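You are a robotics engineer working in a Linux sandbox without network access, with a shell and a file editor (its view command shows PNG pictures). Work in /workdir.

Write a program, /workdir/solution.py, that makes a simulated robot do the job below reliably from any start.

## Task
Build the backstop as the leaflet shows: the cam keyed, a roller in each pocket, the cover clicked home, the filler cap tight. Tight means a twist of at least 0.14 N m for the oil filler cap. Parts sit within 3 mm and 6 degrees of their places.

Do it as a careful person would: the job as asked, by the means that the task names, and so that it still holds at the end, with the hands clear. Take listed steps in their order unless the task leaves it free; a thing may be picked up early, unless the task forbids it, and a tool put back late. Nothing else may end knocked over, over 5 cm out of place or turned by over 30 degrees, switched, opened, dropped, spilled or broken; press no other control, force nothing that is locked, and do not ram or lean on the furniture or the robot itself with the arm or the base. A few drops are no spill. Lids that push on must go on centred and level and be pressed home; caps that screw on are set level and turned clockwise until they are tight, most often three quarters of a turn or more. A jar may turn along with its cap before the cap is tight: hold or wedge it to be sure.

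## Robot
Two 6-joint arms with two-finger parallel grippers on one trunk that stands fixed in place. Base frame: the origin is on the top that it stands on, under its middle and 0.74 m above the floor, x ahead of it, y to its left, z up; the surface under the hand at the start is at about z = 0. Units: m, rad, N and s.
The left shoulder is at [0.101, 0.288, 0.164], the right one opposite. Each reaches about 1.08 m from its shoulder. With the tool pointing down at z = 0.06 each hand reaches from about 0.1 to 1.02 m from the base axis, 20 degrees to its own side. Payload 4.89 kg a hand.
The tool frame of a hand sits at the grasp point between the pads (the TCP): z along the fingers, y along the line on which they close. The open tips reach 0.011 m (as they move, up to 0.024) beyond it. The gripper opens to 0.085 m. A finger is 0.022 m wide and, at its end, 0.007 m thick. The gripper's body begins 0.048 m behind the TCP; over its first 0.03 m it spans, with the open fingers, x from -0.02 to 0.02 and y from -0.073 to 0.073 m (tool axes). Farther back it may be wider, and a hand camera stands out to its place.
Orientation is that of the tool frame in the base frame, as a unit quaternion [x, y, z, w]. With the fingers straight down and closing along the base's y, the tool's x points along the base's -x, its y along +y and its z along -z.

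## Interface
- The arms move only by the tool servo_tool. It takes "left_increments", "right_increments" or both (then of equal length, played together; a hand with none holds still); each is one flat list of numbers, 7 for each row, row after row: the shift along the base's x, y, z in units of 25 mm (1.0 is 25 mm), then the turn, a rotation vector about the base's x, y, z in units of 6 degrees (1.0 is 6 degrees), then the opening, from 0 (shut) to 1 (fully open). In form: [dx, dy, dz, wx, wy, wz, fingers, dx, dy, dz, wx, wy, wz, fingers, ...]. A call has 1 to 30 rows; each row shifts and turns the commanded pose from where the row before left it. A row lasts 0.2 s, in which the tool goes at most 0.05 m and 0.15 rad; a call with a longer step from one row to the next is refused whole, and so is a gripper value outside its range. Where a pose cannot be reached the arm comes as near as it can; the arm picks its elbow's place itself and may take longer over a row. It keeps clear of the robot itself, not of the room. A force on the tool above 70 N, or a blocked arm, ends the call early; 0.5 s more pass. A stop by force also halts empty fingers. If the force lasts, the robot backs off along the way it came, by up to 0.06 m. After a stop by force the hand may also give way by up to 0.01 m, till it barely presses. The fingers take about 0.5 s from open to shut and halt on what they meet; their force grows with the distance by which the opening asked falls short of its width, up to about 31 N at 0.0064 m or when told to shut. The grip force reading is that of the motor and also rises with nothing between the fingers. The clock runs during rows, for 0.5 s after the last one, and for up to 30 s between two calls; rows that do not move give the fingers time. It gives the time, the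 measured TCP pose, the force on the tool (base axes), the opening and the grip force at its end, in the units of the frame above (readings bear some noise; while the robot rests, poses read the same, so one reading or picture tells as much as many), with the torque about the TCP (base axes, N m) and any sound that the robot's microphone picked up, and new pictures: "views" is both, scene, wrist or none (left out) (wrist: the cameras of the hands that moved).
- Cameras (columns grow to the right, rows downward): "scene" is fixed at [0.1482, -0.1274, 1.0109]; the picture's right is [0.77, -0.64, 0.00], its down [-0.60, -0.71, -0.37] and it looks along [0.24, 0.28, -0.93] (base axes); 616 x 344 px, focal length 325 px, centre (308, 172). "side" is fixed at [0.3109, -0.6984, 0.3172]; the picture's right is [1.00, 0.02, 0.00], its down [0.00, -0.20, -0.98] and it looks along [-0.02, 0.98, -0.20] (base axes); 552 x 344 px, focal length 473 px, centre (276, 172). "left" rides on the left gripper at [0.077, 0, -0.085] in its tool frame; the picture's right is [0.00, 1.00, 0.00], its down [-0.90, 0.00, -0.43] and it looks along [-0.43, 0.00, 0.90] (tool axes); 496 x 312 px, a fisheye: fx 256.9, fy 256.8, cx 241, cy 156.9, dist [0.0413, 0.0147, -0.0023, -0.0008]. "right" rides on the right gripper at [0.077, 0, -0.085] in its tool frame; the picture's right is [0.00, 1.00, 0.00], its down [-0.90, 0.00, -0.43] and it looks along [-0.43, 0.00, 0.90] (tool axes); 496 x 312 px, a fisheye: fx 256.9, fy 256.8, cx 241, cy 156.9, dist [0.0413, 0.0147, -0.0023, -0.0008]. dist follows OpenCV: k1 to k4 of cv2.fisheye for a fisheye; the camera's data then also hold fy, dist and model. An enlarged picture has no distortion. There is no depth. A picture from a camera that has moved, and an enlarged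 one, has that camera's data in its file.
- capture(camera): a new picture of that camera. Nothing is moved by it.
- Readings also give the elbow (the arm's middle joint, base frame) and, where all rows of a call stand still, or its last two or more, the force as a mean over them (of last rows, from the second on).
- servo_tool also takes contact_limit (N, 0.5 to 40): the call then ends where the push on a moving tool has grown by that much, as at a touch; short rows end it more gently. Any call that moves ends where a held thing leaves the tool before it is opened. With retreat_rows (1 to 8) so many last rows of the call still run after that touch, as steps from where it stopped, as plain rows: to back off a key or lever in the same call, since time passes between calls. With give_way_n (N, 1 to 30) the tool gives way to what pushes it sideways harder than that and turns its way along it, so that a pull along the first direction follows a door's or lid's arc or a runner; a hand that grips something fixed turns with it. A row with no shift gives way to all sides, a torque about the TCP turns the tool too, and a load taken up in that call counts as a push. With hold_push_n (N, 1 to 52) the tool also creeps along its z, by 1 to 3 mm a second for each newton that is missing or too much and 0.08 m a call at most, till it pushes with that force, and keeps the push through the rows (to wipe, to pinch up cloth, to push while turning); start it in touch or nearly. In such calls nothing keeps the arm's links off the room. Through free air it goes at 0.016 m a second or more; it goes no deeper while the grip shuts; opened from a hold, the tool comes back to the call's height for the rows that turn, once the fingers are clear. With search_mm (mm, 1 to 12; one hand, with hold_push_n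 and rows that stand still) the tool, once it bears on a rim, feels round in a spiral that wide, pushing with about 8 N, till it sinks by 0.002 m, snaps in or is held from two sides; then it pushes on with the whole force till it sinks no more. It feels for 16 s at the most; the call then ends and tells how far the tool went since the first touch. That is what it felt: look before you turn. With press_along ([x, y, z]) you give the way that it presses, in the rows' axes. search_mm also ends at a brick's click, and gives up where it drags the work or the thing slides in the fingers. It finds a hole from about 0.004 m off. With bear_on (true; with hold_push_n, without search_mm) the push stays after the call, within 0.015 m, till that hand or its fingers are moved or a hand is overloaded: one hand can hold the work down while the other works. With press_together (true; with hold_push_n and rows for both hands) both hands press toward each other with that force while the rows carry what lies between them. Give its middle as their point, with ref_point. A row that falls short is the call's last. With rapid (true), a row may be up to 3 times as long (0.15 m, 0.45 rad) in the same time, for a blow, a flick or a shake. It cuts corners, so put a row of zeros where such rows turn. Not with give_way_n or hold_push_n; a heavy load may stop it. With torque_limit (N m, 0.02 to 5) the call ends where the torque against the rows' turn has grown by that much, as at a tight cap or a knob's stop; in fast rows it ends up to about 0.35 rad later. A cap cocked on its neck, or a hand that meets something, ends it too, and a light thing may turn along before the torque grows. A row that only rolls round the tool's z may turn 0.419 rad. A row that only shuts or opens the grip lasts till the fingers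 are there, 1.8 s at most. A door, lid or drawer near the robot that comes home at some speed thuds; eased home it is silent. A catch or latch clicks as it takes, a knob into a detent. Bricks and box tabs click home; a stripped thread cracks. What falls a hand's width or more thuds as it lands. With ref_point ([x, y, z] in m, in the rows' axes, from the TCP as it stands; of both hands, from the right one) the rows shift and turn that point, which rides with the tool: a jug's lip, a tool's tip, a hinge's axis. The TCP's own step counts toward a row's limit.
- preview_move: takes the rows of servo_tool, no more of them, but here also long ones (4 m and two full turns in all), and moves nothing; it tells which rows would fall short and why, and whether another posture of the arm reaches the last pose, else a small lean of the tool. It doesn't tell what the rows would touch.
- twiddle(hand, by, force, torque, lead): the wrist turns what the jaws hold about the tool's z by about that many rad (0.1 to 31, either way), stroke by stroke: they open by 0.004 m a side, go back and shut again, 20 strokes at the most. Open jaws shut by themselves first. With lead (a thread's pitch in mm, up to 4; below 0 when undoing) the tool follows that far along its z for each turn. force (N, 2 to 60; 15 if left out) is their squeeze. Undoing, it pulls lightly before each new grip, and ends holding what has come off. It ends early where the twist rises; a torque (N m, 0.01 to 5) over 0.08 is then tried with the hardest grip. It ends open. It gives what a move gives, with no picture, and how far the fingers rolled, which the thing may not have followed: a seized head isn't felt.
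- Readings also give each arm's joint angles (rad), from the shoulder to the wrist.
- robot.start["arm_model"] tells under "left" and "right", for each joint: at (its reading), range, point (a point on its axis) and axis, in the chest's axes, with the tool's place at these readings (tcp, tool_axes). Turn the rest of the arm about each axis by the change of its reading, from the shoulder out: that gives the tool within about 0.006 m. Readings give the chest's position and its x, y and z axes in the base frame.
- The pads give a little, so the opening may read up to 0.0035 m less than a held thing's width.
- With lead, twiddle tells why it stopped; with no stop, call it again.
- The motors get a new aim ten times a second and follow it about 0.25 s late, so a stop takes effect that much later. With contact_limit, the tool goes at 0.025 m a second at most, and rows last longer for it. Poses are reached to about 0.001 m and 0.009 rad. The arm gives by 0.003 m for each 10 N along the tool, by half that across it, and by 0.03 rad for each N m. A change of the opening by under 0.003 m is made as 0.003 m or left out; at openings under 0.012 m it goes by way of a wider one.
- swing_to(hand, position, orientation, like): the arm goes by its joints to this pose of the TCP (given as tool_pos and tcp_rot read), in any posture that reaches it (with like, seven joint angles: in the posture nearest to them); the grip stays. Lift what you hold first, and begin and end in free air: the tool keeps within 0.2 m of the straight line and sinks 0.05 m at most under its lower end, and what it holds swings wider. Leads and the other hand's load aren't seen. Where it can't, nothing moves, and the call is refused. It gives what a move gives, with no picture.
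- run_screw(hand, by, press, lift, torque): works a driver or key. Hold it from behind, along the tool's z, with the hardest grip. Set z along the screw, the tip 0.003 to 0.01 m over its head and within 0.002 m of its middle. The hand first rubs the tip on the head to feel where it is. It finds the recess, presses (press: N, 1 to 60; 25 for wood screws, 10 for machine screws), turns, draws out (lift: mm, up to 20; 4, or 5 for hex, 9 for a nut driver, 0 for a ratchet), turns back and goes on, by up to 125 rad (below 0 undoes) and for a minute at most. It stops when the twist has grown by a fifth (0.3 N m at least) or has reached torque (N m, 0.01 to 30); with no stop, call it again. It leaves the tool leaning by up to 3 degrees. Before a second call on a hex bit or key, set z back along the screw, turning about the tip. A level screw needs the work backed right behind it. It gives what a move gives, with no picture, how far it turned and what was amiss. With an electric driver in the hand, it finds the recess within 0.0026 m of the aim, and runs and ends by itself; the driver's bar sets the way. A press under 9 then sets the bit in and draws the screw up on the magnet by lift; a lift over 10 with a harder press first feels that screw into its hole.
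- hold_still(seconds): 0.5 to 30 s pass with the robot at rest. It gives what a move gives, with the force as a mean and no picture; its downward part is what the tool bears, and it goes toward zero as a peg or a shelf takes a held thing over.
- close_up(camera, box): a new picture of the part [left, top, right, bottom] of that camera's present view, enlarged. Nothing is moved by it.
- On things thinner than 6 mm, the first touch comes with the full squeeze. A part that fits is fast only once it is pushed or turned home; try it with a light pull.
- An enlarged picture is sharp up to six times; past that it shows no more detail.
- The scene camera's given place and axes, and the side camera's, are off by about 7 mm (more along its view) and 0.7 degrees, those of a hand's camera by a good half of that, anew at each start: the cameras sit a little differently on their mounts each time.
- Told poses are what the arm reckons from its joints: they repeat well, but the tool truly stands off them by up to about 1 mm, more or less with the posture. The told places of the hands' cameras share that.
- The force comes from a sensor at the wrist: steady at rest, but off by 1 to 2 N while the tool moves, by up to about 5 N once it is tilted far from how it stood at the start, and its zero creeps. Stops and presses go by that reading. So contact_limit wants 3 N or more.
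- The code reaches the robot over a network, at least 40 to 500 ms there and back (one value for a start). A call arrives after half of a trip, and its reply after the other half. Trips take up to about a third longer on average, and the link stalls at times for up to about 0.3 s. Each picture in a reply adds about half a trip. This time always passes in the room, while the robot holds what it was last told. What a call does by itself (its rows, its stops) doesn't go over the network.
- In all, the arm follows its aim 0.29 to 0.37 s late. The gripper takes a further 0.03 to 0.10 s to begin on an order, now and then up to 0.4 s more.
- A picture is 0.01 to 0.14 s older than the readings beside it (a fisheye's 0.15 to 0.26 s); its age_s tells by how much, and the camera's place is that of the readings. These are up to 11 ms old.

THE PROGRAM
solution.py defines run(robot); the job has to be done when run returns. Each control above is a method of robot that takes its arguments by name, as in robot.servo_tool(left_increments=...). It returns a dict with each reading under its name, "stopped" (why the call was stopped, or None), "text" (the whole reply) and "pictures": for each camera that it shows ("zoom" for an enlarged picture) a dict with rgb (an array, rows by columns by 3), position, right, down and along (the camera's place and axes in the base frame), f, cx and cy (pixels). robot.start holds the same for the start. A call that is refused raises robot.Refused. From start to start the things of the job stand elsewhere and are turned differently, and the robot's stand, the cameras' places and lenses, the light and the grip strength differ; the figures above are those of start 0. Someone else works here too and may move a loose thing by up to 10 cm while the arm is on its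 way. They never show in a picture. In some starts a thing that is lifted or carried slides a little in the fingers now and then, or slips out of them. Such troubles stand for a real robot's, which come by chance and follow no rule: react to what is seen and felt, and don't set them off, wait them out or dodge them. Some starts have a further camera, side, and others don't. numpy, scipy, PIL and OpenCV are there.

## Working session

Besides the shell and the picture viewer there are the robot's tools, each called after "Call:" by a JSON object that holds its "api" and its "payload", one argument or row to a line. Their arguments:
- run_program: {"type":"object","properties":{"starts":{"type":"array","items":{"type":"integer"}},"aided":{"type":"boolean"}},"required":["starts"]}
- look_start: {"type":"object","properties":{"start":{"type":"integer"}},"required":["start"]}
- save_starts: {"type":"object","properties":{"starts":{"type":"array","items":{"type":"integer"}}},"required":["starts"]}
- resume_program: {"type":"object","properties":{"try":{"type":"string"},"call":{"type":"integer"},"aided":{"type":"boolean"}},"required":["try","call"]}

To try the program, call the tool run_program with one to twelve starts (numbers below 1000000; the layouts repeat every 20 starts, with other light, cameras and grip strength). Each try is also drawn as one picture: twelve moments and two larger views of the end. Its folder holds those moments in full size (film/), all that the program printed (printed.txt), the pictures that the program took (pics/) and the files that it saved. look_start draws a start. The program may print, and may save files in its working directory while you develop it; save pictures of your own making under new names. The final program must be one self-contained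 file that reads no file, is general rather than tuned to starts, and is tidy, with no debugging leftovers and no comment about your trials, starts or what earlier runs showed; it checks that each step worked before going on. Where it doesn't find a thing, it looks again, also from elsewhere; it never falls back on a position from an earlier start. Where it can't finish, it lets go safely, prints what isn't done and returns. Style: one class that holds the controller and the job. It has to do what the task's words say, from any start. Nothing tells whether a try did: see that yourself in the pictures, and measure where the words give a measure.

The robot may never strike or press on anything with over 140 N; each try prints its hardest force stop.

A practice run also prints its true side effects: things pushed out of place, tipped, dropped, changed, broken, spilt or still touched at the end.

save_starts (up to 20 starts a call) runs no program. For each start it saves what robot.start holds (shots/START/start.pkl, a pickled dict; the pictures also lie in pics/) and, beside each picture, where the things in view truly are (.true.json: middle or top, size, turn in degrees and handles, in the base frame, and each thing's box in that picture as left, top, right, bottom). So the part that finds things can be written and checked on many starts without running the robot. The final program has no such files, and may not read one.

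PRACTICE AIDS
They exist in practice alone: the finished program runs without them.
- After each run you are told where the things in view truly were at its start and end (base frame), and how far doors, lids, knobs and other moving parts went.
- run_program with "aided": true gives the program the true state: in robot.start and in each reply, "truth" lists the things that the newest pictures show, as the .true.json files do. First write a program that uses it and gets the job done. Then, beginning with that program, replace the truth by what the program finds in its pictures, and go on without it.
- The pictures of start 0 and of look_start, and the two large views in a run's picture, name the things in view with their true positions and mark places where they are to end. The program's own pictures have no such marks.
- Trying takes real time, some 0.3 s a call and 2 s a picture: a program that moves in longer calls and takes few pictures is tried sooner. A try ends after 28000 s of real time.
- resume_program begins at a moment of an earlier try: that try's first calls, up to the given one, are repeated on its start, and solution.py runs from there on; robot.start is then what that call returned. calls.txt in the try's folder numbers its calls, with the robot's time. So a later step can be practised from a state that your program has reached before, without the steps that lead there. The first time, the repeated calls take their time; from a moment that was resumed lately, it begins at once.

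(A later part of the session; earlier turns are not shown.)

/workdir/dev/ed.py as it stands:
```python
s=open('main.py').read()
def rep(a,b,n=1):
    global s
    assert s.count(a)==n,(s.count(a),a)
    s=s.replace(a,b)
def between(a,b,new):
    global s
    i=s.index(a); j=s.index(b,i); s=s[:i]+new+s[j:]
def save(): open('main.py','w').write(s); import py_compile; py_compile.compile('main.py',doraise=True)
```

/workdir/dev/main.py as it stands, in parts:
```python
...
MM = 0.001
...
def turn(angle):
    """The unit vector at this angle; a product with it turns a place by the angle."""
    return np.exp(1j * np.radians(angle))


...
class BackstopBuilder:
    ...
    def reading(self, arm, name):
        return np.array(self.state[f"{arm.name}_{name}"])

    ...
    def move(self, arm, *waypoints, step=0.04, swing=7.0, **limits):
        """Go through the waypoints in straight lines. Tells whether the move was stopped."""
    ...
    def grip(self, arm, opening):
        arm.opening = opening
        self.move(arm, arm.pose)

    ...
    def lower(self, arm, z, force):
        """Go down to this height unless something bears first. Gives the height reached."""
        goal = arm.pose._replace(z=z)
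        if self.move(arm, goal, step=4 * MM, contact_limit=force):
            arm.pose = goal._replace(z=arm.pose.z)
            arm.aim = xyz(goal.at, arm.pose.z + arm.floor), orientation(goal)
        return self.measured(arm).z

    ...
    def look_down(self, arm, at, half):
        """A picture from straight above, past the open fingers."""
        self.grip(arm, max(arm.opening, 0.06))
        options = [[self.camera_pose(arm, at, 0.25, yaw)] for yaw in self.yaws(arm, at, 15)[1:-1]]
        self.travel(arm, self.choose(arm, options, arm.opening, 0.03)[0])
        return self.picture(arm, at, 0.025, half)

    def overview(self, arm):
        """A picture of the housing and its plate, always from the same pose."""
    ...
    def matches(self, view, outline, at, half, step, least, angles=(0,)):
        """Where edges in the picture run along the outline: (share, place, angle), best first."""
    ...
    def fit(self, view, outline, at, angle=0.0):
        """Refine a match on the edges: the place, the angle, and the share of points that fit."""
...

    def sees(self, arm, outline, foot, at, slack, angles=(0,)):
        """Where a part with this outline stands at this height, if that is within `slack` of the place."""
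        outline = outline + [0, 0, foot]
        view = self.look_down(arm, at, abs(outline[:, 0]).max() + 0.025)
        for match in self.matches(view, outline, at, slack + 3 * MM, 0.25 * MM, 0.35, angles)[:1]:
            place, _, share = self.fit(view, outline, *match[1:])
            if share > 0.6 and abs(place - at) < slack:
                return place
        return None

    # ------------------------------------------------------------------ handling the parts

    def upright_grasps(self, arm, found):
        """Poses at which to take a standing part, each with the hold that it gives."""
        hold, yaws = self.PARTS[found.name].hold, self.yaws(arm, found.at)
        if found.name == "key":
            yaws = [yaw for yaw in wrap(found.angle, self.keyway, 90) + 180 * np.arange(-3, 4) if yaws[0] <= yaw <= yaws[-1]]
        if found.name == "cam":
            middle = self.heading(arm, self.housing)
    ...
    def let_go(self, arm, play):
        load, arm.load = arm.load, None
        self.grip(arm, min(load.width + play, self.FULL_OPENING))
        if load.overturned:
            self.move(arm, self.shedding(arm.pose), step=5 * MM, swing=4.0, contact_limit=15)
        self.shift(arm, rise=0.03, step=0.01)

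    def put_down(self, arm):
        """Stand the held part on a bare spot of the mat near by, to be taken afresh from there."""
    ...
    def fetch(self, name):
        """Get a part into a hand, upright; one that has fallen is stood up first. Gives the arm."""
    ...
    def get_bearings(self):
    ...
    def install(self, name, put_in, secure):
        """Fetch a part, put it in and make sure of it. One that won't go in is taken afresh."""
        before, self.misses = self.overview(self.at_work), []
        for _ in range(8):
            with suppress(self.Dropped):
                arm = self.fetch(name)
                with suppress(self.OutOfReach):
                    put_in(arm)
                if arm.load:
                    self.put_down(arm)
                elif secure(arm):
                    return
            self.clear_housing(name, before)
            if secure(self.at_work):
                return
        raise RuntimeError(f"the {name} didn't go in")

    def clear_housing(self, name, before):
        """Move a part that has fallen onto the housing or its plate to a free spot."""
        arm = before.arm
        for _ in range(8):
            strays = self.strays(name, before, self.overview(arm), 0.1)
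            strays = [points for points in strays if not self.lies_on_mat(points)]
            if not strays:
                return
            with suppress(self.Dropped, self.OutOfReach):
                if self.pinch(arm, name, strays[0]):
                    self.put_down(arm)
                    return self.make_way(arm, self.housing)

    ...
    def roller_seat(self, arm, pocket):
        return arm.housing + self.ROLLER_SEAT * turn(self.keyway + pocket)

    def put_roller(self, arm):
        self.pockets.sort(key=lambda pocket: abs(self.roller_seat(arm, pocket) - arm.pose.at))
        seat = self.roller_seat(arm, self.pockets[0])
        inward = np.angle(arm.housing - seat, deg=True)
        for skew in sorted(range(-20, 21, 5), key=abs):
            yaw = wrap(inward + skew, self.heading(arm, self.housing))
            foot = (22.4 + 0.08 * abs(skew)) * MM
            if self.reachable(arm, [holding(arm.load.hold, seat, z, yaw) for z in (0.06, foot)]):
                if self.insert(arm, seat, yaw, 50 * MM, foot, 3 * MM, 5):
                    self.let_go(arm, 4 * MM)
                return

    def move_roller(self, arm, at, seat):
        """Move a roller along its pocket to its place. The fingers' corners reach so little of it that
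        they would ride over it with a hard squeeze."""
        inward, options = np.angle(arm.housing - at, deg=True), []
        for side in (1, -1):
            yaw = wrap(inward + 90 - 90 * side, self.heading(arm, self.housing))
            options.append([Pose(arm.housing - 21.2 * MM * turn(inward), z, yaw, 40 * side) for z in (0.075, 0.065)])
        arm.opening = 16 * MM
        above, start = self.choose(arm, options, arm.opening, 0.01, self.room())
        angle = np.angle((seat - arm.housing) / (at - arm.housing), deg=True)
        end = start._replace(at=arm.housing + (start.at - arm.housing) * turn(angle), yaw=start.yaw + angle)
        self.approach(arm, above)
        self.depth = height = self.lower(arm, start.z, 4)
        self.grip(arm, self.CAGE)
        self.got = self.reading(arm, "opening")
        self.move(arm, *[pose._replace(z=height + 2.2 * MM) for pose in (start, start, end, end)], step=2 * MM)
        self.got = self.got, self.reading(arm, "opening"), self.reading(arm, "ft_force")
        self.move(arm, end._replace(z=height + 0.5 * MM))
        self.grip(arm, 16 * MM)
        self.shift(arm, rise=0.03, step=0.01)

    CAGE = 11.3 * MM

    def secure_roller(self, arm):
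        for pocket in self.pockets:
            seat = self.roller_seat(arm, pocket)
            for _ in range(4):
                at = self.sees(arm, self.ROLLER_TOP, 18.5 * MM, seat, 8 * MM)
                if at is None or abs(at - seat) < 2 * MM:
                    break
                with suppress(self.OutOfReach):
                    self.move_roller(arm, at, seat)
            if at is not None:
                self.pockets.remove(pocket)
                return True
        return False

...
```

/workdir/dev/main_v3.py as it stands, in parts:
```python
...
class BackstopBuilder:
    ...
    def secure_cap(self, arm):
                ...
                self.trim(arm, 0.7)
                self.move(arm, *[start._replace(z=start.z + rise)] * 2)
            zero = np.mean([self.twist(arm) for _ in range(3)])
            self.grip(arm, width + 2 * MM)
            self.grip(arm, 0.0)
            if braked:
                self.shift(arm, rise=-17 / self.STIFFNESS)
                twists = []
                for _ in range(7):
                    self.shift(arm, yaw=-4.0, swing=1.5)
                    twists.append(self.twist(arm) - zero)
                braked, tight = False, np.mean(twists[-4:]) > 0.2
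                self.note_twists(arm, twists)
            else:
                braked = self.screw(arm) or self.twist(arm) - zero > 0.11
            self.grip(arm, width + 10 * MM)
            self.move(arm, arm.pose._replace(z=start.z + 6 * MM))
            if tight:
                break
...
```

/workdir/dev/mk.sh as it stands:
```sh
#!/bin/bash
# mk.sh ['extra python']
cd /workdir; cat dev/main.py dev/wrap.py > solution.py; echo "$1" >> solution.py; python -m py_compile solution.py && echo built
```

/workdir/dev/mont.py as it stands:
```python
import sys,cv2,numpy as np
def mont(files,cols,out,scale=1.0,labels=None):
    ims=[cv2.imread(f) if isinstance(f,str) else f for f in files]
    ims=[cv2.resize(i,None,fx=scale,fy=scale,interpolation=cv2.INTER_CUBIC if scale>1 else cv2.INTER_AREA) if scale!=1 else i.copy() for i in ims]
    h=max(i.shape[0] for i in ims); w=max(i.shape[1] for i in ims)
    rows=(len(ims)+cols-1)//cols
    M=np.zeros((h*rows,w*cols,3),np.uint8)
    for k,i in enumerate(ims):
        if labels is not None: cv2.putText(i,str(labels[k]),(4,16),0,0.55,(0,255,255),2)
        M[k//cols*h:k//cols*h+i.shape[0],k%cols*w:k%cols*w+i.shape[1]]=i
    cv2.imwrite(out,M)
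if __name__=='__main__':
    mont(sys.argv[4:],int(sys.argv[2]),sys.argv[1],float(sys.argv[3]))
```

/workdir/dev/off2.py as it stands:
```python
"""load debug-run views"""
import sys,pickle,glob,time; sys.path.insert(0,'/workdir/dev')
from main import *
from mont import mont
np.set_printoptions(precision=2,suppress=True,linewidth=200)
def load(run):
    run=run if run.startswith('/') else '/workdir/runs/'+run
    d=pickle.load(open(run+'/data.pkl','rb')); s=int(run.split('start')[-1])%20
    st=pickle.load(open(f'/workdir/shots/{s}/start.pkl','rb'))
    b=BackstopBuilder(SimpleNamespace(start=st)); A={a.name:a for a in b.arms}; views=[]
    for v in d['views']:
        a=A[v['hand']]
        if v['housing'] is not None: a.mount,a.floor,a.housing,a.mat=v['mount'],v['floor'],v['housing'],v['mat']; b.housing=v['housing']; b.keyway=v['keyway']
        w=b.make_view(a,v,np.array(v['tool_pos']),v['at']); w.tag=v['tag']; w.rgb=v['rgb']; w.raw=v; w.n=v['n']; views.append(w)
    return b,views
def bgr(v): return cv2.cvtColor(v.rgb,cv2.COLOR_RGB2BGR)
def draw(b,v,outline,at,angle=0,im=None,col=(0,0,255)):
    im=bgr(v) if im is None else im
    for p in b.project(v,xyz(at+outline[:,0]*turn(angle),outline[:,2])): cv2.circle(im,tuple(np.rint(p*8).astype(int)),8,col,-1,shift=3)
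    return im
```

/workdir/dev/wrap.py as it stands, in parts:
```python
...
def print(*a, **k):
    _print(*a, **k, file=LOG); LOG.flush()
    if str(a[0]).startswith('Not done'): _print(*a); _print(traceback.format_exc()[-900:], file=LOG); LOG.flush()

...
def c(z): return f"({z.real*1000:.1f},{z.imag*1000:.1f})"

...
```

Call:
{"api": "run_program", "payload": {
  "starts": [457,460],
  "aided": true
}}

```text
start 457: the program ran to its end; ended at 915 s after 544 calls; force stops 0; side effects: none; picture: runs/047_start457/film.png
truly, at the start (base frame, m): star cam middle [0.179, 0.183, 0.017], turned 11.0 degrees; black shaft key middle [0.43, 0.215, 0.022], turned -90.0 degrees; clutch roller middle [0.158, -0.182, 0.013], turned 45.0 degrees; clutch roller middle [0.26, 0.045, 0.013], turned 54.0 degrees; clutch roller middle [0.486, -0.073, 0.013], turned -79.0 degrees; clutch roller middle [0.517, 0.04, 0.013], turned -124.0 degrees; clutch roller middle [0.271, 0.002, 0.013], turned -24.0 degrees; backstop cover middle [0.324, 0.39, 0.014], turned -47.0 degrees; oil filler cap middle [0.511, 0.164, 0.012], turned 126.0 degrees; backstop leaflet middle [0.655, 0.125, 0.133], turned -92.0 degrees; wire brush middle [0.66, 0.495, 0.02], turned -110.0 degrees; masking tape middle [0.64, -0.305, 0.013], turned -90.0 degrees
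truly, at the end (base frame, m): star cam middle [0.389, 0.095, 0.035], turned -89.0 degrees; black shaft key middle [0.378, 0.095, 0.042], turned -89.0 degrees; clutch roller middle [0.158, -0.182, 0.013], turned 45.0 degrees; clutch roller middle [0.367, 0.078, 0.031], turned 85.0 degrees; clutch roller middle [0.369, 0.115, 0.031], turned -172.0 degrees; clutch roller middle [0.419, 0.095, 0.031], turned -16.0 degrees; clutch roller middle [0.398, 0.068, 0.031], turned -106.0 degrees; backstop cover middle [0.324, 0.39, 0.014], turned -47.0 degrees; oil filler cap middle [0.511, 0.164, 0.012], turned 126.0 degrees; backstop leaflet middle [0.655, 0.125, 0.133], turned -92.0 degrees

start 460: the program ran to its end; ended at 825 s after 629 calls; force stops 0; side effects: none; picture: runs/047_start460/film.png
truly, at the start (base frame, m): star cam middle [0.223, 0.116, 0.017], turned -158.0 degrees; black shaft key middle [0.43, 0.215, 0.022], turned -90.0 degrees; clutch roller middle [0.317, 0.142, 0.013], turned -21.0 degrees; clutch roller middle [0.364, -0.114, 0.013], turned -168.0 degrees; clutch roller middle [0.454, -0.109, 0.013], turned 81.0 degrees; clutch roller middle [0.238, -0.015, 0.013], turned -175.0 degrees; clutch roller middle [0.27, -0.01, 0.013], turned 18.0 degrees; backstop cover middle [0.346, 0.44, 0.014], turned -85.0 degrees; oil filler cap middle [0.32, 0.204, 0.012], turned 171.0 degrees; backstop leaflet middle [0.622, 0.038, 0.133], turned -80.0 degrees; wire brush middle [0.66, 0.495, 0.02], turned -110.0 degrees; masking tape middle [0.64, -0.305, 0.013], turned -90.0 degrees
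truly, at the end (base frame, m): star cam middle [0.389, 0.095, 0.035], turned -90.0 degrees; black shaft key middle [0.377, 0.095, 0.042], turned -90.0 degrees; clutch roller middle [0.367, 0.113, 0.031], turned -50.0 degrees; clutch roller middle [0.419, 0.094, 0.031], turned 9.0 degrees; clutch roller middle [0.399, 0.122, 0.031], turned 4.0 degrees; clutch roller middle [0.399, 0.067, 0.031], turned -109.0 degrees; clutch roller middle [0.367, 0.078, 0.031], turned 61.0 degrees; backstop cover middle [0.346, 0.44, 0.014], turned -85.0 degrees; oil filler cap middle [0.32, 0.204, 0.012], turned 171.0 degrees; backstop leaflet middle [0.622, 0.038, 0.133], turned -80.0 degrees; wire brush middle [0.66, 0.495, 0.02], turned -110.0 degrees
```

```bash
cd /workdir/runs; for s in 457 460; do echo == $s; grep "RESULT\|DROPP\|Error" 047_start$s/log.txt | sed 's/np.float64//g; s/array//; s/RESULT //; s/[()]//g; s/\(\.[0-9]\)[0-9]*/\1/g; s/  */ /g' | cut -c1-100; done
```

```text
== 457
11.3 0 28.7,-4.3 0 0
11.3 1 29.2,-2.2 0 66.2, 11.7, 11.5, [-1.1, 1.5, 1.9]
11.3 2 29.1,-2.8 0 66.3, 11.7, 11.5, [ 0.4, -0.5, 1.4]
11.3 3 29.0,0.5 0 66.0, 11.7, 11.7, [-0.1, 0.5, 1.9]
11.3 0 28.4,-4.3 0 0
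11.3 1 29.0,-0.4 0 65.7, 11.7, 11.7, [ 0.5, -1.9, -1.6]
11.3 2 29.2,-1.4 0 65.5, 20.7, 11.7, [ 1.9, -2.1, -0.4]
11.3 3 29.2,-0.6 0 65.6, 11.7, 11.7, [ 0.7, -1.7, -1.8]
10.8 0 28.3,-4.5 0 0
10.8 1 29.0,-0.3 0 65.7, 11.5, 11.5, [ 1.9, -0.4, -0.1]
10.8 2 28.6,-3.6 0 65.4, 11.5, 11.5, [ 2.3, -0.2, -0.1]
10.8 3 28.5,-0.4 0 65.7, 11.5, 11.5, [ 1.7, -0.3, -0.3]
blocked
11.3 0 28.7,-4.6 0 0
11.3 1 29.1,-3.2 0 67.0, 11.5, 11.5, [-0.1, -0.3, 1.1]
11.3 2 29.1,-3.5 0 68.2, 10.7, 10.7, [-0.2, -0.4, 0.4]
11.3 3 29.3,-3.5 0 68.1, 10.7, 10.7, [-0.1, -0.1, 0.3]
== 460
10.8 0 28.8,-4.7 0 0
10.8 1 28.7,-0.8 0 66.8, 11.6, 11.6, [-0.7, 1.8, -0.3]
10.8 2 29.0,-0.2 0 68.0, 10.8, 10.4, [-0.6, 0.9, -0.7]
10.8 3 29.2,-1.0 0 66.2, 12.0, 11.6, [-0.6, 1.3, -0.6]
11.3 0 28.8,-3.9 0 0
11.3 1 29.0,-2.8 0 66.1, 12.0, 11.6, [0. , 1.9, 2.3]
11.3 2 29.0,-3.5 0 66.2, 11.6, 11.2, [-0.2, 0.8, 2.2]
11.3 3 28.9,0.3 0 66.2, 12.0, 12.0, [-1.3, 1.7, 2.1]
11.3 0 28.5,-4.7 0 0
11.3 1 28.8,-0.1 0 65.5, 11.6, 11.6, [-0.9, 1.8, 0.6]
11.3 2 28.9,-4.4 0 65.8, 11.6, 11.6, [0.1, 2.5, 1.1]
11.3 3 28.9,-0.3 0 65.4, 11.6, 11.6, [-1.2, 2. , 0.5]
10.8 0 28.6,-3.7 0 0
10.8 1 29.1,-0.3 0 65.4, 11.6, 11.6, [-1.6, 0.2, 0.8]
10.8 2 28.6,-5.0 0 65.5, 11.6, 11.6, [-1.8, 0.7, 0.8]
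10.8 3 28.7,-0.4 0 65.7, 11.6, 11.6, [-0.3, 0.6, 0.2]
11.3 0 28.5,-3.9 0 0
11.3 1 29.0,-1.0 0 65.4, 12.0, 12.0, [-1.4, -1.3, 1.8]
11.3 2 28.9,-3.8 0 65.5, 12.0, 12.0, [-1.3, -0.8, 1.1]
11.3 3 28.9,-0.3 0 65.6, 12.0, 12.0, [-0.8, -1.3, 1.8]
```

```bash
cd /workdir/dev; python - <<'E'
from off2 import *
ims=[]
for run in ('045_start460','045_start466'):
    b,V=load(run)
    for v in V:
        if v.tag!='trial': continue
        T=[t for t in v.raw['truth'] if 'roller' in t['name'] and abs(complex(*t['centre'][:2])-v.at)<0.012]
        if T and T[0]['tilt']>3:
            o=b.ROLLER_TOP+[0,0,18.5*MM]; m=b.matches(v,o,v.at,0.016,.25*MM,.3)[:2]
            f=[b.fit(v,o,*x[1:]) for x in m]; out=(v.at-v.arm.housing)/abs(v.at-v.arm.housing)
            print(run,v.n,T[0]['tilt'],np.round((complex(*T[0]['centre'][:2])-v.at)/out*1000,1),[(round(float(x[0]),2),np.round((y[0]-v.at)/out*1000,1),round(y[2],2)) for x,y in zip(m,f)])
            ims.append(cv2.resize(draw(b,v,o,f[0][0]) if f else bgr(v),(380,380)))
cv2.imwrite('a.png',np.hstack(ims))
E
```

```text
045_start460 196 8 (-0.6-6.5j) [(0.82, np.complex128(-0.6-8j), np.float64(0.97)), (0.32, np.complex128(-13.1-0.7j), np.float64(0.38))]
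045_start460 251 9 (0.5-5.9j) [(0.86, np.complex128(-0.5-8.1j), np.float64(0.94)), (0.33, np.complex128(-13.3-2.2j), np.float64(0.34))]
045_start466 208 23 (0.3-4.6j) [(0.55, np.complex128(-0.6-8.3j), np.float64(0.34)), (0.31, np.complex128(-2.1+11.8j), np.float64(0.31))]
```

View /workdir/dev/a.png

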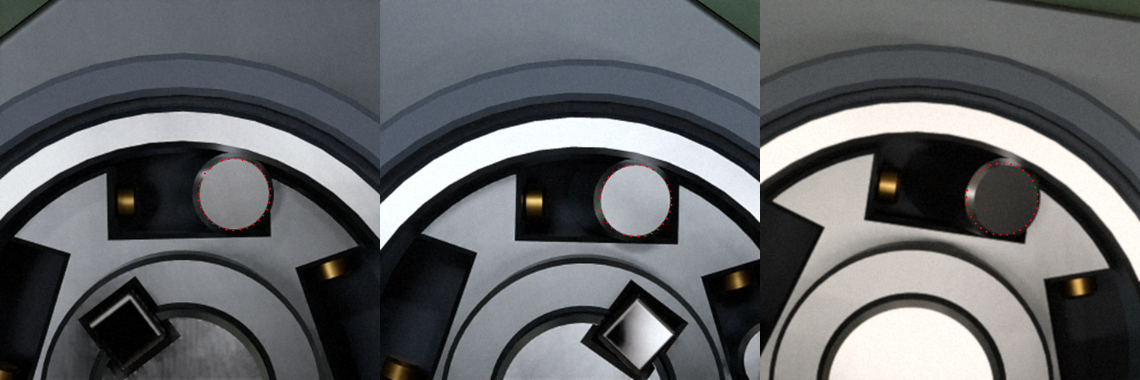

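```bash
cd /workdir/dev; python - <<'E'
from off2 import *
emp=[];full=[]
for run in sorted(glob.glob('/workdir/runs/04[034]_*')+glob.glob('/workdir/runs/03[6-9]_*')):
    try: b,V=load(run)
    except Exception as e: continue
    for v in V:
        if v.tag in('roller_after','trial','roller') and v.arm.housing is not None and abs(abs(v.at-v.arm.housing)-0.02855)<0.0005 and v.raw['truth']:
            T=[t for t in v.raw['truth'] if 'roller' in t['name'] and abs(complex(*t['centre'][:2])-v.at)<0.016]
            o=b.ROLLER_TOP+[0,0,18.5*MM]; m=[x for x in b.matches(v,o,v.at,0.013,.25*MM,.2) if abs(x[1]-v.at)<0.0105][:1]
            sc=round(float(m[0][0]),2) if m else 0
            if not T: emp.append(sc)
            elif T[0]['tilt']>3 or sc<0.7: print(run[-12:],v.n,T[0]['tilt'],T[0]['centre'][2],sc,m and np.round((m[0][1]-v.at)/(v.at-v.arm.housing)*28.55,1))
            else: full.append(sc)
print(len(emp),sorted(emp)[-12:]); print(len(full),sorted(full)[:8])
E
```

```text
036_start416 263 0 0.031 0.48 (0.1+1j)
036_start417 227 0 0.031 0.56 (-0.1-0.2j)
037_start420 248 0 0.031 0.68 (0.2+0.5j)
037_start425 210 0 0.031 0.58 (-0.2-0.5j)
043_start436 747 180 0.031 0.96 (0.4-0.4j)
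043_start447 816 83 0.041 0.3 (0.3-7.5j)
043_start447 909 82 0.041 0.31 (-0.6+9.2j)
043_start447 986 82 0.041 0.29 (-0.6+9.2j)
044_start455 330 0 0.031 0.57 (-0.1-0.2j)
044_start456 296 0 0.031 0.66 (0.3-0.6j)
044_start458 356 180 0.031 0.96 (0.2+0.3j)
044_start459 221 5 0.031 0.97 (-0.4-5.3j)
044_start459 319 5 0.031 0.95 (0.1-5.5j)
044_start459 806 180 0.031 0.95 (0.1+0.2j)
044_start459 1094 180 0.031 0.97 (-0.1-0.6j)
044_start467 190 0 0.031 0.66 (0.2+0.3j)
044_start467 243 0 0.031 0.63 (-0.1-0.2j)
044_start467 664 180 0.031 0.96 (0.3+0.4j)
044_start468 537 178 0.035 0.97 (-0.5+0.6j)
104 [0.36, 0.36, 0.36, 0.36, 0.37, 0.37, 0.37, 0.37, 0.37, 0.39, 0.4, 0.41]
102 [0.72, 0.74, 0.76, 0.8, 0.8, 0.8, 0.8, 0.82]
```

```bash
cd /workdir/dev; python - <<'E'
from off2 import *
b,V=load('044_start468')
for v in V:
    if v.n>=530 and v.raw['truth']:
        print(v.n,v.tag,[(t['name'][-6:],round(t['centre'][2]*1000),t['tilt']) for t in v.raw['truth'] if abs(complex(*t['centre'][:2])-b.housing)<0.04])
v=[v for v in V if v.n==537][0]; w=[v for v in V if v.n>537 and v.tag=='overview'][0]
cv2.imwrite('a.png',np.hstack([cv2.resize(bgr(v),(500,500)),cv2.resize(bgr(w)[bgr(w).shape[0]//4:-bgr(w).shape[0]//4,bgr(w).shape[1]//4:-bgr(w).shape[1]//4],(500,500))]))
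E
awk '/\[49[0-9]\]/,/install cover/' ../runs/044_start468/log.txt | cut -c1-120; awk '$1>=518 && $1<=534' ../runs/044_start468/trace.txt | sed 's/aim//; s/  */ /g; s/T \[.*\] o/o/' | cut -c1-175
```

```text
537 roller_after [('ar cam', 35, 0), ('ft key', 42, 1), ('roller', 35, 178), ('roller', 31, 0), ('roller', 31, 0), ('roller', 31, 0), ('roller', 31, 0)]
541 overview [('ar cam', 35, 0), ('ft key', 42, 1), ('roller', 35, 178), ('roller', 31, 0), ('roller', 31, 0), ('roller', 31, 0), ('roller', 31, 0)]
548 cover [('ar cam', 35, 0), ('ft key', 42, 1), ('roller', 35, 178), ('roller', 31, 0), ('roller', 31, 0), ('roller', 31, 0), ('roller', 31, 0)]
567 cover_after [('ar cam', 35, 0), ('ft key', 42, 1), ('roller', 35, 178), ('roller', 31, 0), ('roller', 31, 0), ('roller', 31, 0), ('roller', 31, 0)]
576 overview [('ar cam', 35, 0), ('ft key', 42, 1), ('roller', 35, 178), ('roller', 31, 0), ('roller', 31, 0), ('roller', 31, 0), ('roller', 31, 0)]
583 cap [('ar cam', 35, 0), ('ft key', 42, 1), ('roller', 35, 178), ('roller', 31, 0), ('roller', 31, 0), ('roller', 31, 0), ('roller', 31, 0)]
607 cap [('ar cam', 35, 0), ('ft key', 42, 1), ('roller', 35, 178), ('roller', 31, 0), ('roller', 31, 0), ('roller', 31, 0), ('roller', 31, 0)]
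630 cap_after [('ar cam', 35, 0), ('ft key', 42, 1), ('roller', 35, 178), ('roller', 31, 0), ('roller', 31, 0), ('roller', 31, 0), ('roller', 31, 0)]
[491] t=766 pick roller True yaw -61 tilt -40 open 0.0115
[498] t=780 put_down (236.0,-4.0) tcp z 26 yaw 90 tilt 50 foot 0.2
[503] t=785 inspect right roller (236.0,-4.0) -> ('(237.0,-3.7)', 0.0, 0.0, 0.0)
[513] t=799 pick roller True yaw 85 tilt 35 open 0.0118
[530] t=826 insert True foot 22.1 open 0.0118 F [ 0.8  1.  -1.6]
[537] t=834 sees True ('(-0.7,-0.2)', 16.2, 1.0)
[537] t=834 install cover
518 809.9 servo r 2 {} [397.37 16.89 103.2 ] -108.8 35.0 err [-0.07 -0.49 -0.2 ] [-0.15 -0.11 -0.28] F [0.7, 0.9, -1.4] o 0.0118 
519 811.1 servo r 2 {} [397.37 16.89 101.2 ] -108.8 35.0 err [-0.17 -0.59 -0. ] [-0.06 -0.04 0.25] F [0.2, 0.3, -1.8] o 0.0118 
520 812.3 servo r 2 {} [397.37 16.89 99.2 ] -108.8 35.0 err [-0.27 -0.59 -0.2 ] [-0.06 -0.04 0.25] F [0.6, 0.5, -1.6] o 0.0118 
521 813.5 servo r 2 {} [397.37 16.89 97.2 ] -108.8 35.0 err [ 0.43 0.61 -0.1 ] [-0.15 -0.11 -0.28] F [0.7, 0.3, -1.4] o 0.0118 
522 815.0 servo r 7 {'contact_limit': 5} [397.37 16.89 69.6 ] -108.8 35.0 err [-0.07 0.11 20. ] [ 0.35 0.25 -0.32] F [0.5, -0.1, -2.4] o 0.0118 STOP
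523 816.0 servo r 1 {} [397.37 16.89 97.2 ] -108.8 35.0 err [-0.17 0.21 0.4 ] [ 0.33 0.1 -0.37] F [0.7, 0.8, -2.2] o 0.0118 
524 817.8 servo r 5 {} [397.08 16.04 105.2 ] -108.8 35.0 err [-0.28 -0.34 0.8 ] [ 0.26 0.19 -0.35] F [0.6, 0.6, -1.5] o 0.0118 
525 818.9 hold_ r 0 {'seconds': 0.5} [397.08 16.04 105.2 ] -108.8 35.0 err [-0.38 -0.34 0.8 ] [ 0.26 0.19 -0.35] F [1.0, 0.7, -1.8] o 0.0118 
526 820.1 servo r 2 {} [397.08 16.04 103.2 ] -108.8 35.0 err [0.32 0.06 0.3 ] [0.33 0.24 0.28] F [0.4, 0.8, -1.3] o 0.0118 
527 821.3 servo r 2 {} [397.08 16.04 101.2 ] -108.8 35.0 err [0.32 0.26 0.1 ] [-0.18 0. -0.35] F [0.6, 0.4, -1.2] o 0.0118 
528 822.5 servo r 2 {} [397.08 16.04 99.2 ] -108.8 35.0 err [-0.58 -0.24 -0. ] [-0.17 -0.07 0.16] F [1.4, 0.8, -1.6] o 0.0118 
529 823.8 servo r 2 {} [397.08 16.04 97.2 ] -108.8 35.0 err [0.42 0.46 0.1 ] [-0.06 -0.04 0.25] F [0.9, 0.7, -1.5] o 0.0118 
530 826.0 servo r 7 {'contact_limit': 5} [397.08 16.04 69.6 ] -108.8 35.0 err [-0.48 -0.04 -0.3 ] [ 0.17 0.26 -0.24] F [0.8, 1.0, -1.6] o 0.0118 
531 827.1 servo r 1 {} [397.08 16.04 69.6 ] -108.8 35.0 err [-0.48 0.06 -0.2 ] [ 0.17 0.26 -0.24] F [0.7, 0.8, -1.5] o 0.0155 
532 828.8 servo r 4 {} [397.08 16.04 99.6 ] -108.8 35.0 err [-0.58 -0.14 -0.1 ] [ 0.17 0.26 -0.24] F [1.0, 0.4, -1.6] o 0.0155 
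533 830.2 servo r 1 {} [397.08 16.04 99.6 ] -108.8 35.0 err [-0.58 -0.14 0. ] [ 0.17 0.26 -0.24] F [1.0, 0.4, -1.9] o 0.0607 
```

View /workdir/dev/a.png

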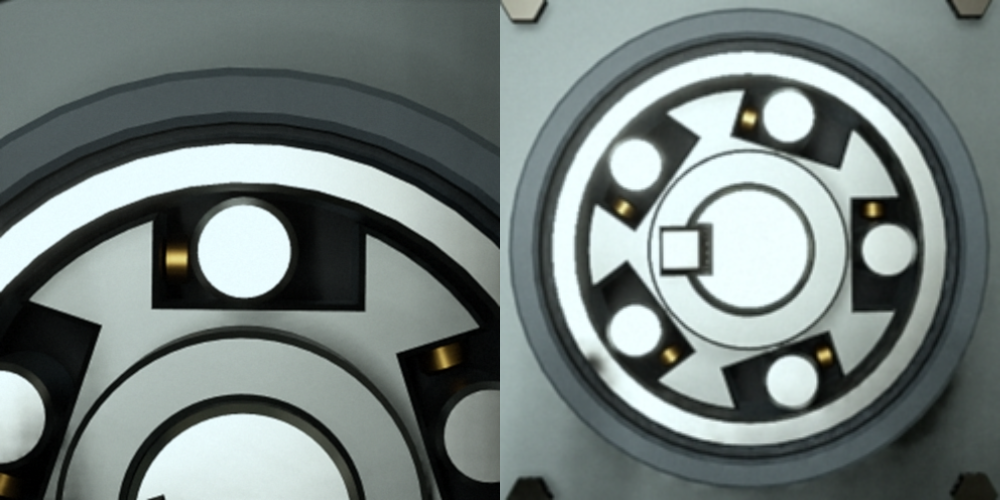

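```bash
cd /workdir/runs; ls 044_start468 | head -20; ls 044_start468/film | tr '\n' ' '; ls 044_start468/pics | tail -4; cat 044_start468/printed.txt | head; tail -2 044_start468/calls.txt | cut -c1-200
```

```text
calls.txt
data.pkl
film
film.png
log.txt
pics
printed.txt
solution.py
trace.txt
00_0s.png 01_35s.png 02_93s.png 03_142s.png 04_201s.png 05_280s.png 06_410s.png 07_565s.png 08_666s.png 09_782s.png 10_963s.png 11_1113s.png 661_zoom.json
661_zoom.png
685_zoom.json
685_zoom.png
698 1112.3 s hold_still
699 1113.3 s servo_tool
```

```bash
cd /workdir/dev; cat > chk.py <<'E'
"""chk.py RUN: the last truth seen in each aided try"""
import sys,pickle,glob,numpy as np
for r in sorted(glob.glob(f'/workdir/runs/{sys.argv[1]}_*')):
    V=pickle.load(open(r+'/data.pkl','rb'))['views']; V=[v for v in V if v['truth'] and v['housing'] is not None and any('cam' in t['name'] for t in v['truth'])]; T=V[-1]['truth']
    cam=[t for t in T if 'cam' in t['name']][0]; h=complex(*cam['centre'][:2]); h=complex(round(h.real*100)/100,round(h.imag*200)/200); out=[]
    for t in T:
        d=complex(*t['centre'][:2])-h; z=round(t['centre'][2]*1000); tilt=min(t['tilt'],180-t['tilt'])
        if abs(d)>0.04: continue
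        if 'roller' in t['name']:
            off=min(abs(d-0.0286*np.exp(1j*np.radians(a))) for a in range(0,360,72))*1000
            out.append('r' if off<2 and z==31 and tilt<3 else f'ROLLER(off {off:.1f} z {z} tilt {tilt})')
        else: out.append(f"{t['name'].split()[-1]}:{z}/{tilt}")
    log=open(r+'/log.txt').read()
    print(r[-3:],' '.join(out),'drops',log.count('DROPPED'),'tight',[l.split()[3] for l in log.split('\n') if ' tighten ' in l],'calls',log.strip().split('\n')[-1].split()[0],'NOT DONE' if 'Not done' in log else '')
E
python chk.py 044; python chk.py 034
```

```text
455 cam:35/0 key:42/0 r r r r r cover:58/0 cap:79/0 drops 2 tight ['0.283'] calls [629] 
456 cam:35/0 key:42/0 r r r r r cover:58/0 cap:79/0 drops 5 tight ['0.307'] calls [1190] 
457 cam:35/0 key:42/0 r r r r r cover:58/0 cap:79/0 drops 0 tight ['0.447'] calls [461] 
458 cam:35/0 key:42/1 r r r r r cover:58/0 cap:79/0 drops 0 tight ['0.24'] calls [499] 
459 cam:35/0 key:42/1 ROLLER(off 4.0 z 31 tilt 0) r r r r drops 4 tight [] calls [1490] NOT DONE
460 cam:35/0 key:42/1 r r r r r cover:58/0 cap:79/0 drops 0 tight ['0.26'] calls [487] 
466 cam:35/0 key:42/0 r r r r r cover:58/0 cap:79/0 drops 0 tight ['0.277'] calls [533] 
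467 cam:35/0 key:42/0 r r r r r cover:58/0 cap:79/0 drops 4 tight ['0.27'] calls [1070] 
468 cam:35/0 key:42/1 ROLLER(off 0.9 z 35 tilt 2) r r r r drops 2 tight ['0.257'] calls [699] 
469 cam:35/0 key:42/0 r r r r r cover:58/0 cap:79/0 drops 0 tight ['0.243'] calls [487] 
400 cam:35/0 key:42/1 r r r r drops 1 tight [] calls [650] NOT DONE
401 cam:35/0 key:42/0 r r r r r cover:58/0 drops 3 tight [] calls [746] NOT DONE
402 cam:35/0 key:42/1 r r r r cover:58/0 cap:79/0 drops 0 tight ['0.257'] calls [430] 
403 cam:35/0 key:42/0 r r r r r cover:58/0 cap:79/0 drops 0 tight ['0.253'] calls [484] 
404 cam:35/0 key:42/2 r r r r drops 2 tight [] calls [673] NOT DONE
405 cam:35/0 key:42/0 r r r r r cover:58/0 cap:79/0 drops 0 tight ['0.283'] calls [497] 
406 cam:35/0 key:42/1 r r r r r cover:58/0 cap:79/0 drops 1 tight ['0.36'] calls [531] 
407 cam:35/0 key:42/0 r r ROLLER(off 1.2 z 38 tilt 1) r drops 2 tight ['0.243'] calls [728] 
408 cam:35/0 key:42/1 r r r r r cover:58/0 cap:79/0 drops 0 tight ['0.037', '0.32'] calls [462] 
409 cam:35/0 key:42/1 r r r r r cover:58/0 cap:79/0 drops 0 tight ['0.36'] calls [441] 
```

```bash
cd /workdir/dev; cat > e60.py <<'E'
exec(open('ed.py').read())
between("    def sees(self, arm","    # ------------------------------------------------------------------ handling",'''    def sees(self, arm, outline, foot, at, slack, angles=(0,), fitting=0.6):
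        """Where a part with this outline stands at this height, if that is within `slack` of the place."""
        outline = outline + [0, 0, foot]
        view = self.look_down(arm, at, abs(outline[:, 0]).max() + 0.025)
        for match in self.matches(view, outline, at, slack + 3 * MM, 0.25 * MM, 0.35, angles)[:1]:
            place, _, share = self.fit(view, outline, *match[1:])
            if (share > 0.6 or match[0] > fitting) and abs(place - at) < slack:
                return place
        return None

''')
rep("angles=(0,), fitting=0.6):","angles=(0,), plain=1.0):")
rep('''if that is within `slack` of the place."""
''','''if that is within `slack` of the place.
        Its edges have to fit closely, unless the match is better than `plain`."""
''')
rep("match[0] > fitting)","match[0] > plain)")
rep('''        self.depth = height = self.lower(arm, start.z, 4)
        self.grip(arm, self.CAGE)
        self.got = self.reading(arm, "opening")
''','''        height = self.lower(arm, start.z, 4)
        self.grip(arm, 10.8 * MM)
''')
rep('''        self.got = self.got, self.reading(arm, "opening"), self.reading(arm, "ft_force")
''','')
rep('''    CAGE = 11.3 * MM

''','')
rep('''            for _ in range(4):
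                at = self.sees(arm, self.ROLLER_TOP, 18.5 * MM, seat, 8 * MM)
''','''            for _ in range(7):
                at = self.sees(arm, self.ROLLER_TOP, 18.5 * MM, seat, 10.5 * MM, plain=0.5)
''')
rep('''                    self.let_go(arm, 4 * MM)
                return
''','''                    self.let_go(arm, 4 * MM)
                    self.tamp_roller(arm)
                return

    def tamp_roller(self, arm):
        """Press on the roller's top with the corner of the shut fingers, for it may hang in its pocket."""
        level = 70 * MM
        self.grip(arm, 0.0)
        for force in (6, 20):
            height = self.lower(arm, level - force / self.STIFFNESS, force)
            self.move(arm, arm.pose._replace(z=level + 0.02), step=0.01)
            self.tamped = height
            if height < level + 1.5 * MM:
                break
''')
between("        before, self.misses = self.overview(self.at_work), []","    def clear_housing(",'''        before, self.misses = self.overview(self.at_work), []
        for _ in range(10):
            with suppress(self.Dropped):
                arm = self.fetch(name)
                with suppress(self.OutOfReach):
                    put_in(arm)
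                if arm.load:
                    self.put_down(arm)
            left_at = self.at_work.pose
            if abs(left_at.at - self.housing) < 0.04 and left_at.z < 0.15 and secure(self.at_work):
                return
            self.clear_housing(name, before)
            if secure(self.at_work):
                return
        raise RuntimeError(f"the {name} didn't go in")

''')
save()
E
python e60.py
cat > x7.py <<'E'
def SCRIPT(b):
    b.get_bearings(); b.install('cam', b.put_cam, b.secure_cam); b.install('key', b.put_key, b.secure_key)
    good = b.ROLLER_SEAT; tamp = b.tamp_roller
    def truth(seat):
        t = min((t for t in b.robot.capture(camera=arm.name)['truth'] if 'roller' in t['name']), key=lambda t: abs(complex(*t['centre'][:2]) - seat))
        return c((complex(*t['centre'][:2]) - arm.housing) / turn(b.keyway + b.pockets[0])), t['tilt'], t['centre'][2]
    def spy(arm):
        b.pre = truth(b.roller_seat(arm, b.pockets[0])); tamp(arm)
    b.tamp_roller = spy
    for i in range(5):
        y = [28.2 + 1.0j, 28.55 + 1.3j, 28.0 + 0.5j, 29.0 + 1.0j, 28.55 - 0.3j][i]
        b.ROLLER_SEAT = y * MM
        try:
            arm = b.fetch('roller'); b.put_roller(arm)
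        except b.Dropped: continue
        if arm.load: b.put_down(arm); print('RESULT', y, 'blocked'); continue
        b.ROLLER_SEAT = good
        print('RESULT', y, b.pockets[0], b.pre, round(b.tamped * 1000, 1), truth(b.roller_seat(arm, b.pockets[0])))
        b.tag = 'trial'; b.secure_roller(arm)
E
./mk.sh "$(cat x7.py)"
```

```text
built
```

Call:
{"api": "run_program", "payload": {
  "starts": [457,460,469,458],
  "aided": true
}}

```text
start 457: the program ran to its end; ended at 320 s after 177 calls; force stops 0; side effects: none; picture: runs/048_start457/film.png
truly, at the start (base frame, m): star cam middle [0.179, 0.183, 0.017], turned 11.0 degrees; black shaft key middle [0.43, 0.215, 0.022], turned -90.0 degrees; clutch roller middle [0.158, -0.182, 0.013], turned 45.0 degrees; clutch roller middle [0.26, 0.045, 0.013], turned 54.0 degrees; clutch roller middle [0.486, -0.073, 0.013], turned -79.0 degrees; clutch roller middle [0.517, 0.04, 0.013], turned -124.0 degrees; clutch roller middle [0.271, 0.002, 0.013], turned -24.0 degrees; backstop cover middle [0.324, 0.39, 0.014], turned -47.0 degrees; oil filler cap middle [0.511, 0.164, 0.012], turned 126.0 degrees; backstop leaflet middle [0.655, 0.125, 0.133], turned -92.0 degrees; wire brush middle [0.66, 0.495, 0.02], turned -110.0 degrees; masking tape middle [0.64, -0.305, 0.013], turned -90.0 degrees
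truly, at the end (base frame, m): star cam middle [0.39, 0.095, 0.035], turned -89.0 degrees; black shaft key middle [0.378, 0.095, 0.042], turned -89.0 degrees; clutch roller middle [0.158, -0.182, 0.013], turned 45.0 degrees; clutch roller middle [0.368, 0.077, 0.031], turned 86.0 degrees; clutch roller middle [0.486, -0.073, 0.013], turned -79.0 degrees; clutch roller middle [0.517, 0.04, 0.013], turned -124.0 degrees; clutch roller middle [0.271, 0.002, 0.013], turned -24.0 degrees; backstop cover middle [0.324, 0.39, 0.014], turned -47.0 degrees; oil filler cap middle [0.511, 0.164, 0.012], turned 126.0 degrees; backstop leaflet middle [0.655, 0.125, 0.133], turned -92.0 degrees
 10.5 * MM, plain=0.5)
TypeError: Debug.sees() got an unexpected keyword argument 'plain'

start 460: the program ran to its end; ended at 276 s after 189 calls; force stops 0; side effects: none; picture: runs/048_start460/film.png
truly, at the start (base frame, m): star cam middle [0.223, 0.116, 0.017], turned -158.0 degrees; black shaft key middle [0.43, 0.215, 0.022], turned -90.0 degrees; clutch roller middle [0.317, 0.142, 0.013], turned -21.0 degrees; clutch roller middle [0.364, -0.114, 0.013], turned -168.0 degrees; clutch roller middle [0.454, -0.109, 0.013], turned 81.0 degrees; clutch roller middle [0.238, -0.015, 0.013], turned -175.0 degrees; clutch roller middle [0.27, -0.01, 0.013], turned 18.0 degrees; backstop cover middle [0.346, 0.44, 0.014], turned -85.0 degrees; oil filler cap middle [0.32, 0.204, 0.012], turned 171.0 degrees; backstop leaflet middle [0.622, 0.038, 0.133], turned -80.0 degrees; wire brush middle [0.66, 0.495, 0.02], turned -110.0 degrees; masking tape middle [0.64, -0.305, 0.013], turned -90.0 degrees
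truly, at the end (base frame, m): star cam middle [0.39, 0.095, 0.035], turned -89.0 degrees; black shaft key middle [0.378, 0.095, 0.042], turned -90.0 degrees; clutch roller middle [0.366, 0.111, 0.031], turned -48.0 degrees; clutch roller middle [0.364, -0.114, 0.013], turned -168.0 degrees; clutch roller middle [0.454, -0.109, 0.013], turned 81.0 degrees; clutch roller middle [0.238, -0.015, 0.013], turned -175.0 degrees; clutch roller middle [0.27, -0.01, 0.013], turned 18.0 degrees; backstop cover middle [0.346, 0.44, 0.014], turned -85.0 degrees; oil filler cap middle [0.32, 0.204, 0.012], turned 171.0 degrees; backstop leaflet middle [0.622, 0.038, 0.133], turned -80.0 degrees
 10.5 * MM, plain=0.5)
TypeError: Debug.sees() got an unexpected keyword argument 'plain'

start 469: the program ran to its end; ended at 263 s after 174 calls; force stops 0; side effects: none; picture: runs/048_start469/film.png
truly, at the start (base frame, m): star cam middle [0.492, 0.034, 0.017], turned 84.0 degrees; black shaft key middle [0.43, 0.215, 0.022], turned -90.0 degrees; clutch roller middle [0.464, 0.093, 0.013], turned 23.0 degrees; clutch roller middle [0.236, 0.123, 0.013], turned 57.0 degrees; clutch roller middle [0.425, -0.13, 0.013], turned 31.0 degrees; clutch roller middle [0.377, -0.092, 0.013], turned 54.0 degrees; clutch roller middle [0.291, 0.001, 0.013], turned 7.0 degrees; backstop cover middle [0.451, 0.462, 0.014], turned 22.0 degrees; oil filler cap middle [0.471, 0.167, 0.012], turned 18.0 degrees; backstop leaflet middle [0.65, 0.082, 0.133], turned -89.0 degrees; wire brush middle [0.66, 0.495, 0.02], turned -110.0 degrees; masking tape middle [0.64, -0.305, 0.013], turned -90.0 degrees
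truly, at the end (base frame, m): star cam middle [0.39, 0.095, 0.035], turned -89.0 degrees; black shaft key middle [0.378, 0.095, 0.042], turned -89.0 degrees; clutch roller middle [0.464, 0.093, 0.013], turned 23.0 degrees; clutch roller middle [0.367, 0.111, 0.031], turned 24.0 degrees; clutch roller middle [0.425, -0.13, 0.013], turned 31.0 degrees; clutch roller middle [0.377, -0.092, 0.013], turned 54.0 degrees; clutch roller middle [0.291, 0.001, 0.013], turned 7.0 degrees; backstop cover middle [0.451, 0.462, 0.014], turned 22.0 degrees; oil filler cap middle [0.471, 0.167, 0.012], turned 18.0 degrees; backstop leaflet middle [0.65, 0.082, 0.133], turned -89.0 degrees
 10.5 * MM, plain=0.5)
TypeError: Debug.sees() got an unexpected keyword argument 'plain'

start 458: the program ran to its end; ended at 397 s after 246 calls; force stops 0; side effects: none; picture: runs/048_start458/film.png
truly, at the start (base frame, m): star cam middle [0.219, 0.1, 0.017], turned -50.0 degrees; black shaft key middle [0.43, 0.115, 0.022], turned -90.0 degrees; clutch roller middle [0.473, 0.129, 0.006], turned -95.0 degrees; clutch roller middle [0.304, -0.096, 0.013], turned -158.0 degrees; clutch roller middle [0.198, -0.227, 0.013], turned -123.0 degrees; clutch roller middle [0.365, -0.122, 0.013], turned -99.0 degrees; clutch roller middle [0.395, -0.108, 0.013], turned 92.0 degrees; backstop cover middle [0.36, 0.265, 0.014], turned -77.0 degrees; oil filler cap middle [0.399, -0.235, 0.012], turned 137.0 degrees; backstop leaflet middle [0.607, -0.108, 0.133], turned -98.0 degrees; wire brush middle [0.66, 0.395, 0.02], turned -110.0 degrees; masking tape middle [0.64, -0.405, 0.013], turned -90.0 degrees
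truly, at the end (base frame, m): star cam middle [0.39, -0.005, 0.035], turned -89.0 degrees; black shaft key middle [0.378, -0.005, 0.042], turned -90.0 degrees; clutch roller middle [0.473, 0.129, 0.006], turned -95.0 degrees; clutch roller middle [0.368, -0.022, 0.031], turned -45.0 degrees; clutch roller middle [0.198, -0.227, 0.013], turned -123.0 degrees; clutch roller middle [0.365, -0.122, 0.013], turned -99.0 degrees; clutch roller middle [0.395, -0.108, 0.013], turned 92.0 degrees; backstop cover middle [0.36, 0.265, 0.014], turned -77.0 degrees; oil filler cap middle [0.399, -0.235, 0.012], turned 137.0 degrees; backstop leaflet middle [0.607, -0.108, 0.133], turned -98.0 degrees; wire brush middle [0.66, 0.395, 0.02], turned -110.0 degrees
 10.5 * MM, plain=0.5)
TypeError: Debug.sees() got an unexpected keyword argument 'plain'
```

```bash
cd /workdir/runs; for s in 457 460 469 458; do echo == $s; grep "RESULT\|DROPP\|Error" 048_start$s/log.txt | sed "s/np.float64//g; s/array//; s/RESULT //; s/[()']//g; s/  */ /g" | cut -c1-100; done
```

```text
== 457
28.2+1j 36 28.7,1.5, 0, 0.031 69.6 28.7,1.5, 0, 0.031
TypeError: Debug.sees got an unexpected keyword argument plain
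== 460
28.2+1j 324 28.4,1.2, 0, 0.031 69.6 28.4,1.2, 0, 0.031
TypeError: Debug.sees got an unexpected keyword argument plain
== 469
28.2+1j 324 27.9,0.5, 0, 0.031 69.5 27.9,0.5, 0, 0.031
TypeError: Debug.sees got an unexpected keyword argument plain
== 458
28.2+1j 36 27.7,1.0, 0, 0.031 69.1 27.7,1.0, 0, 0.031
TypeError: Debug.sees got an unexpected keyword argument plain
```

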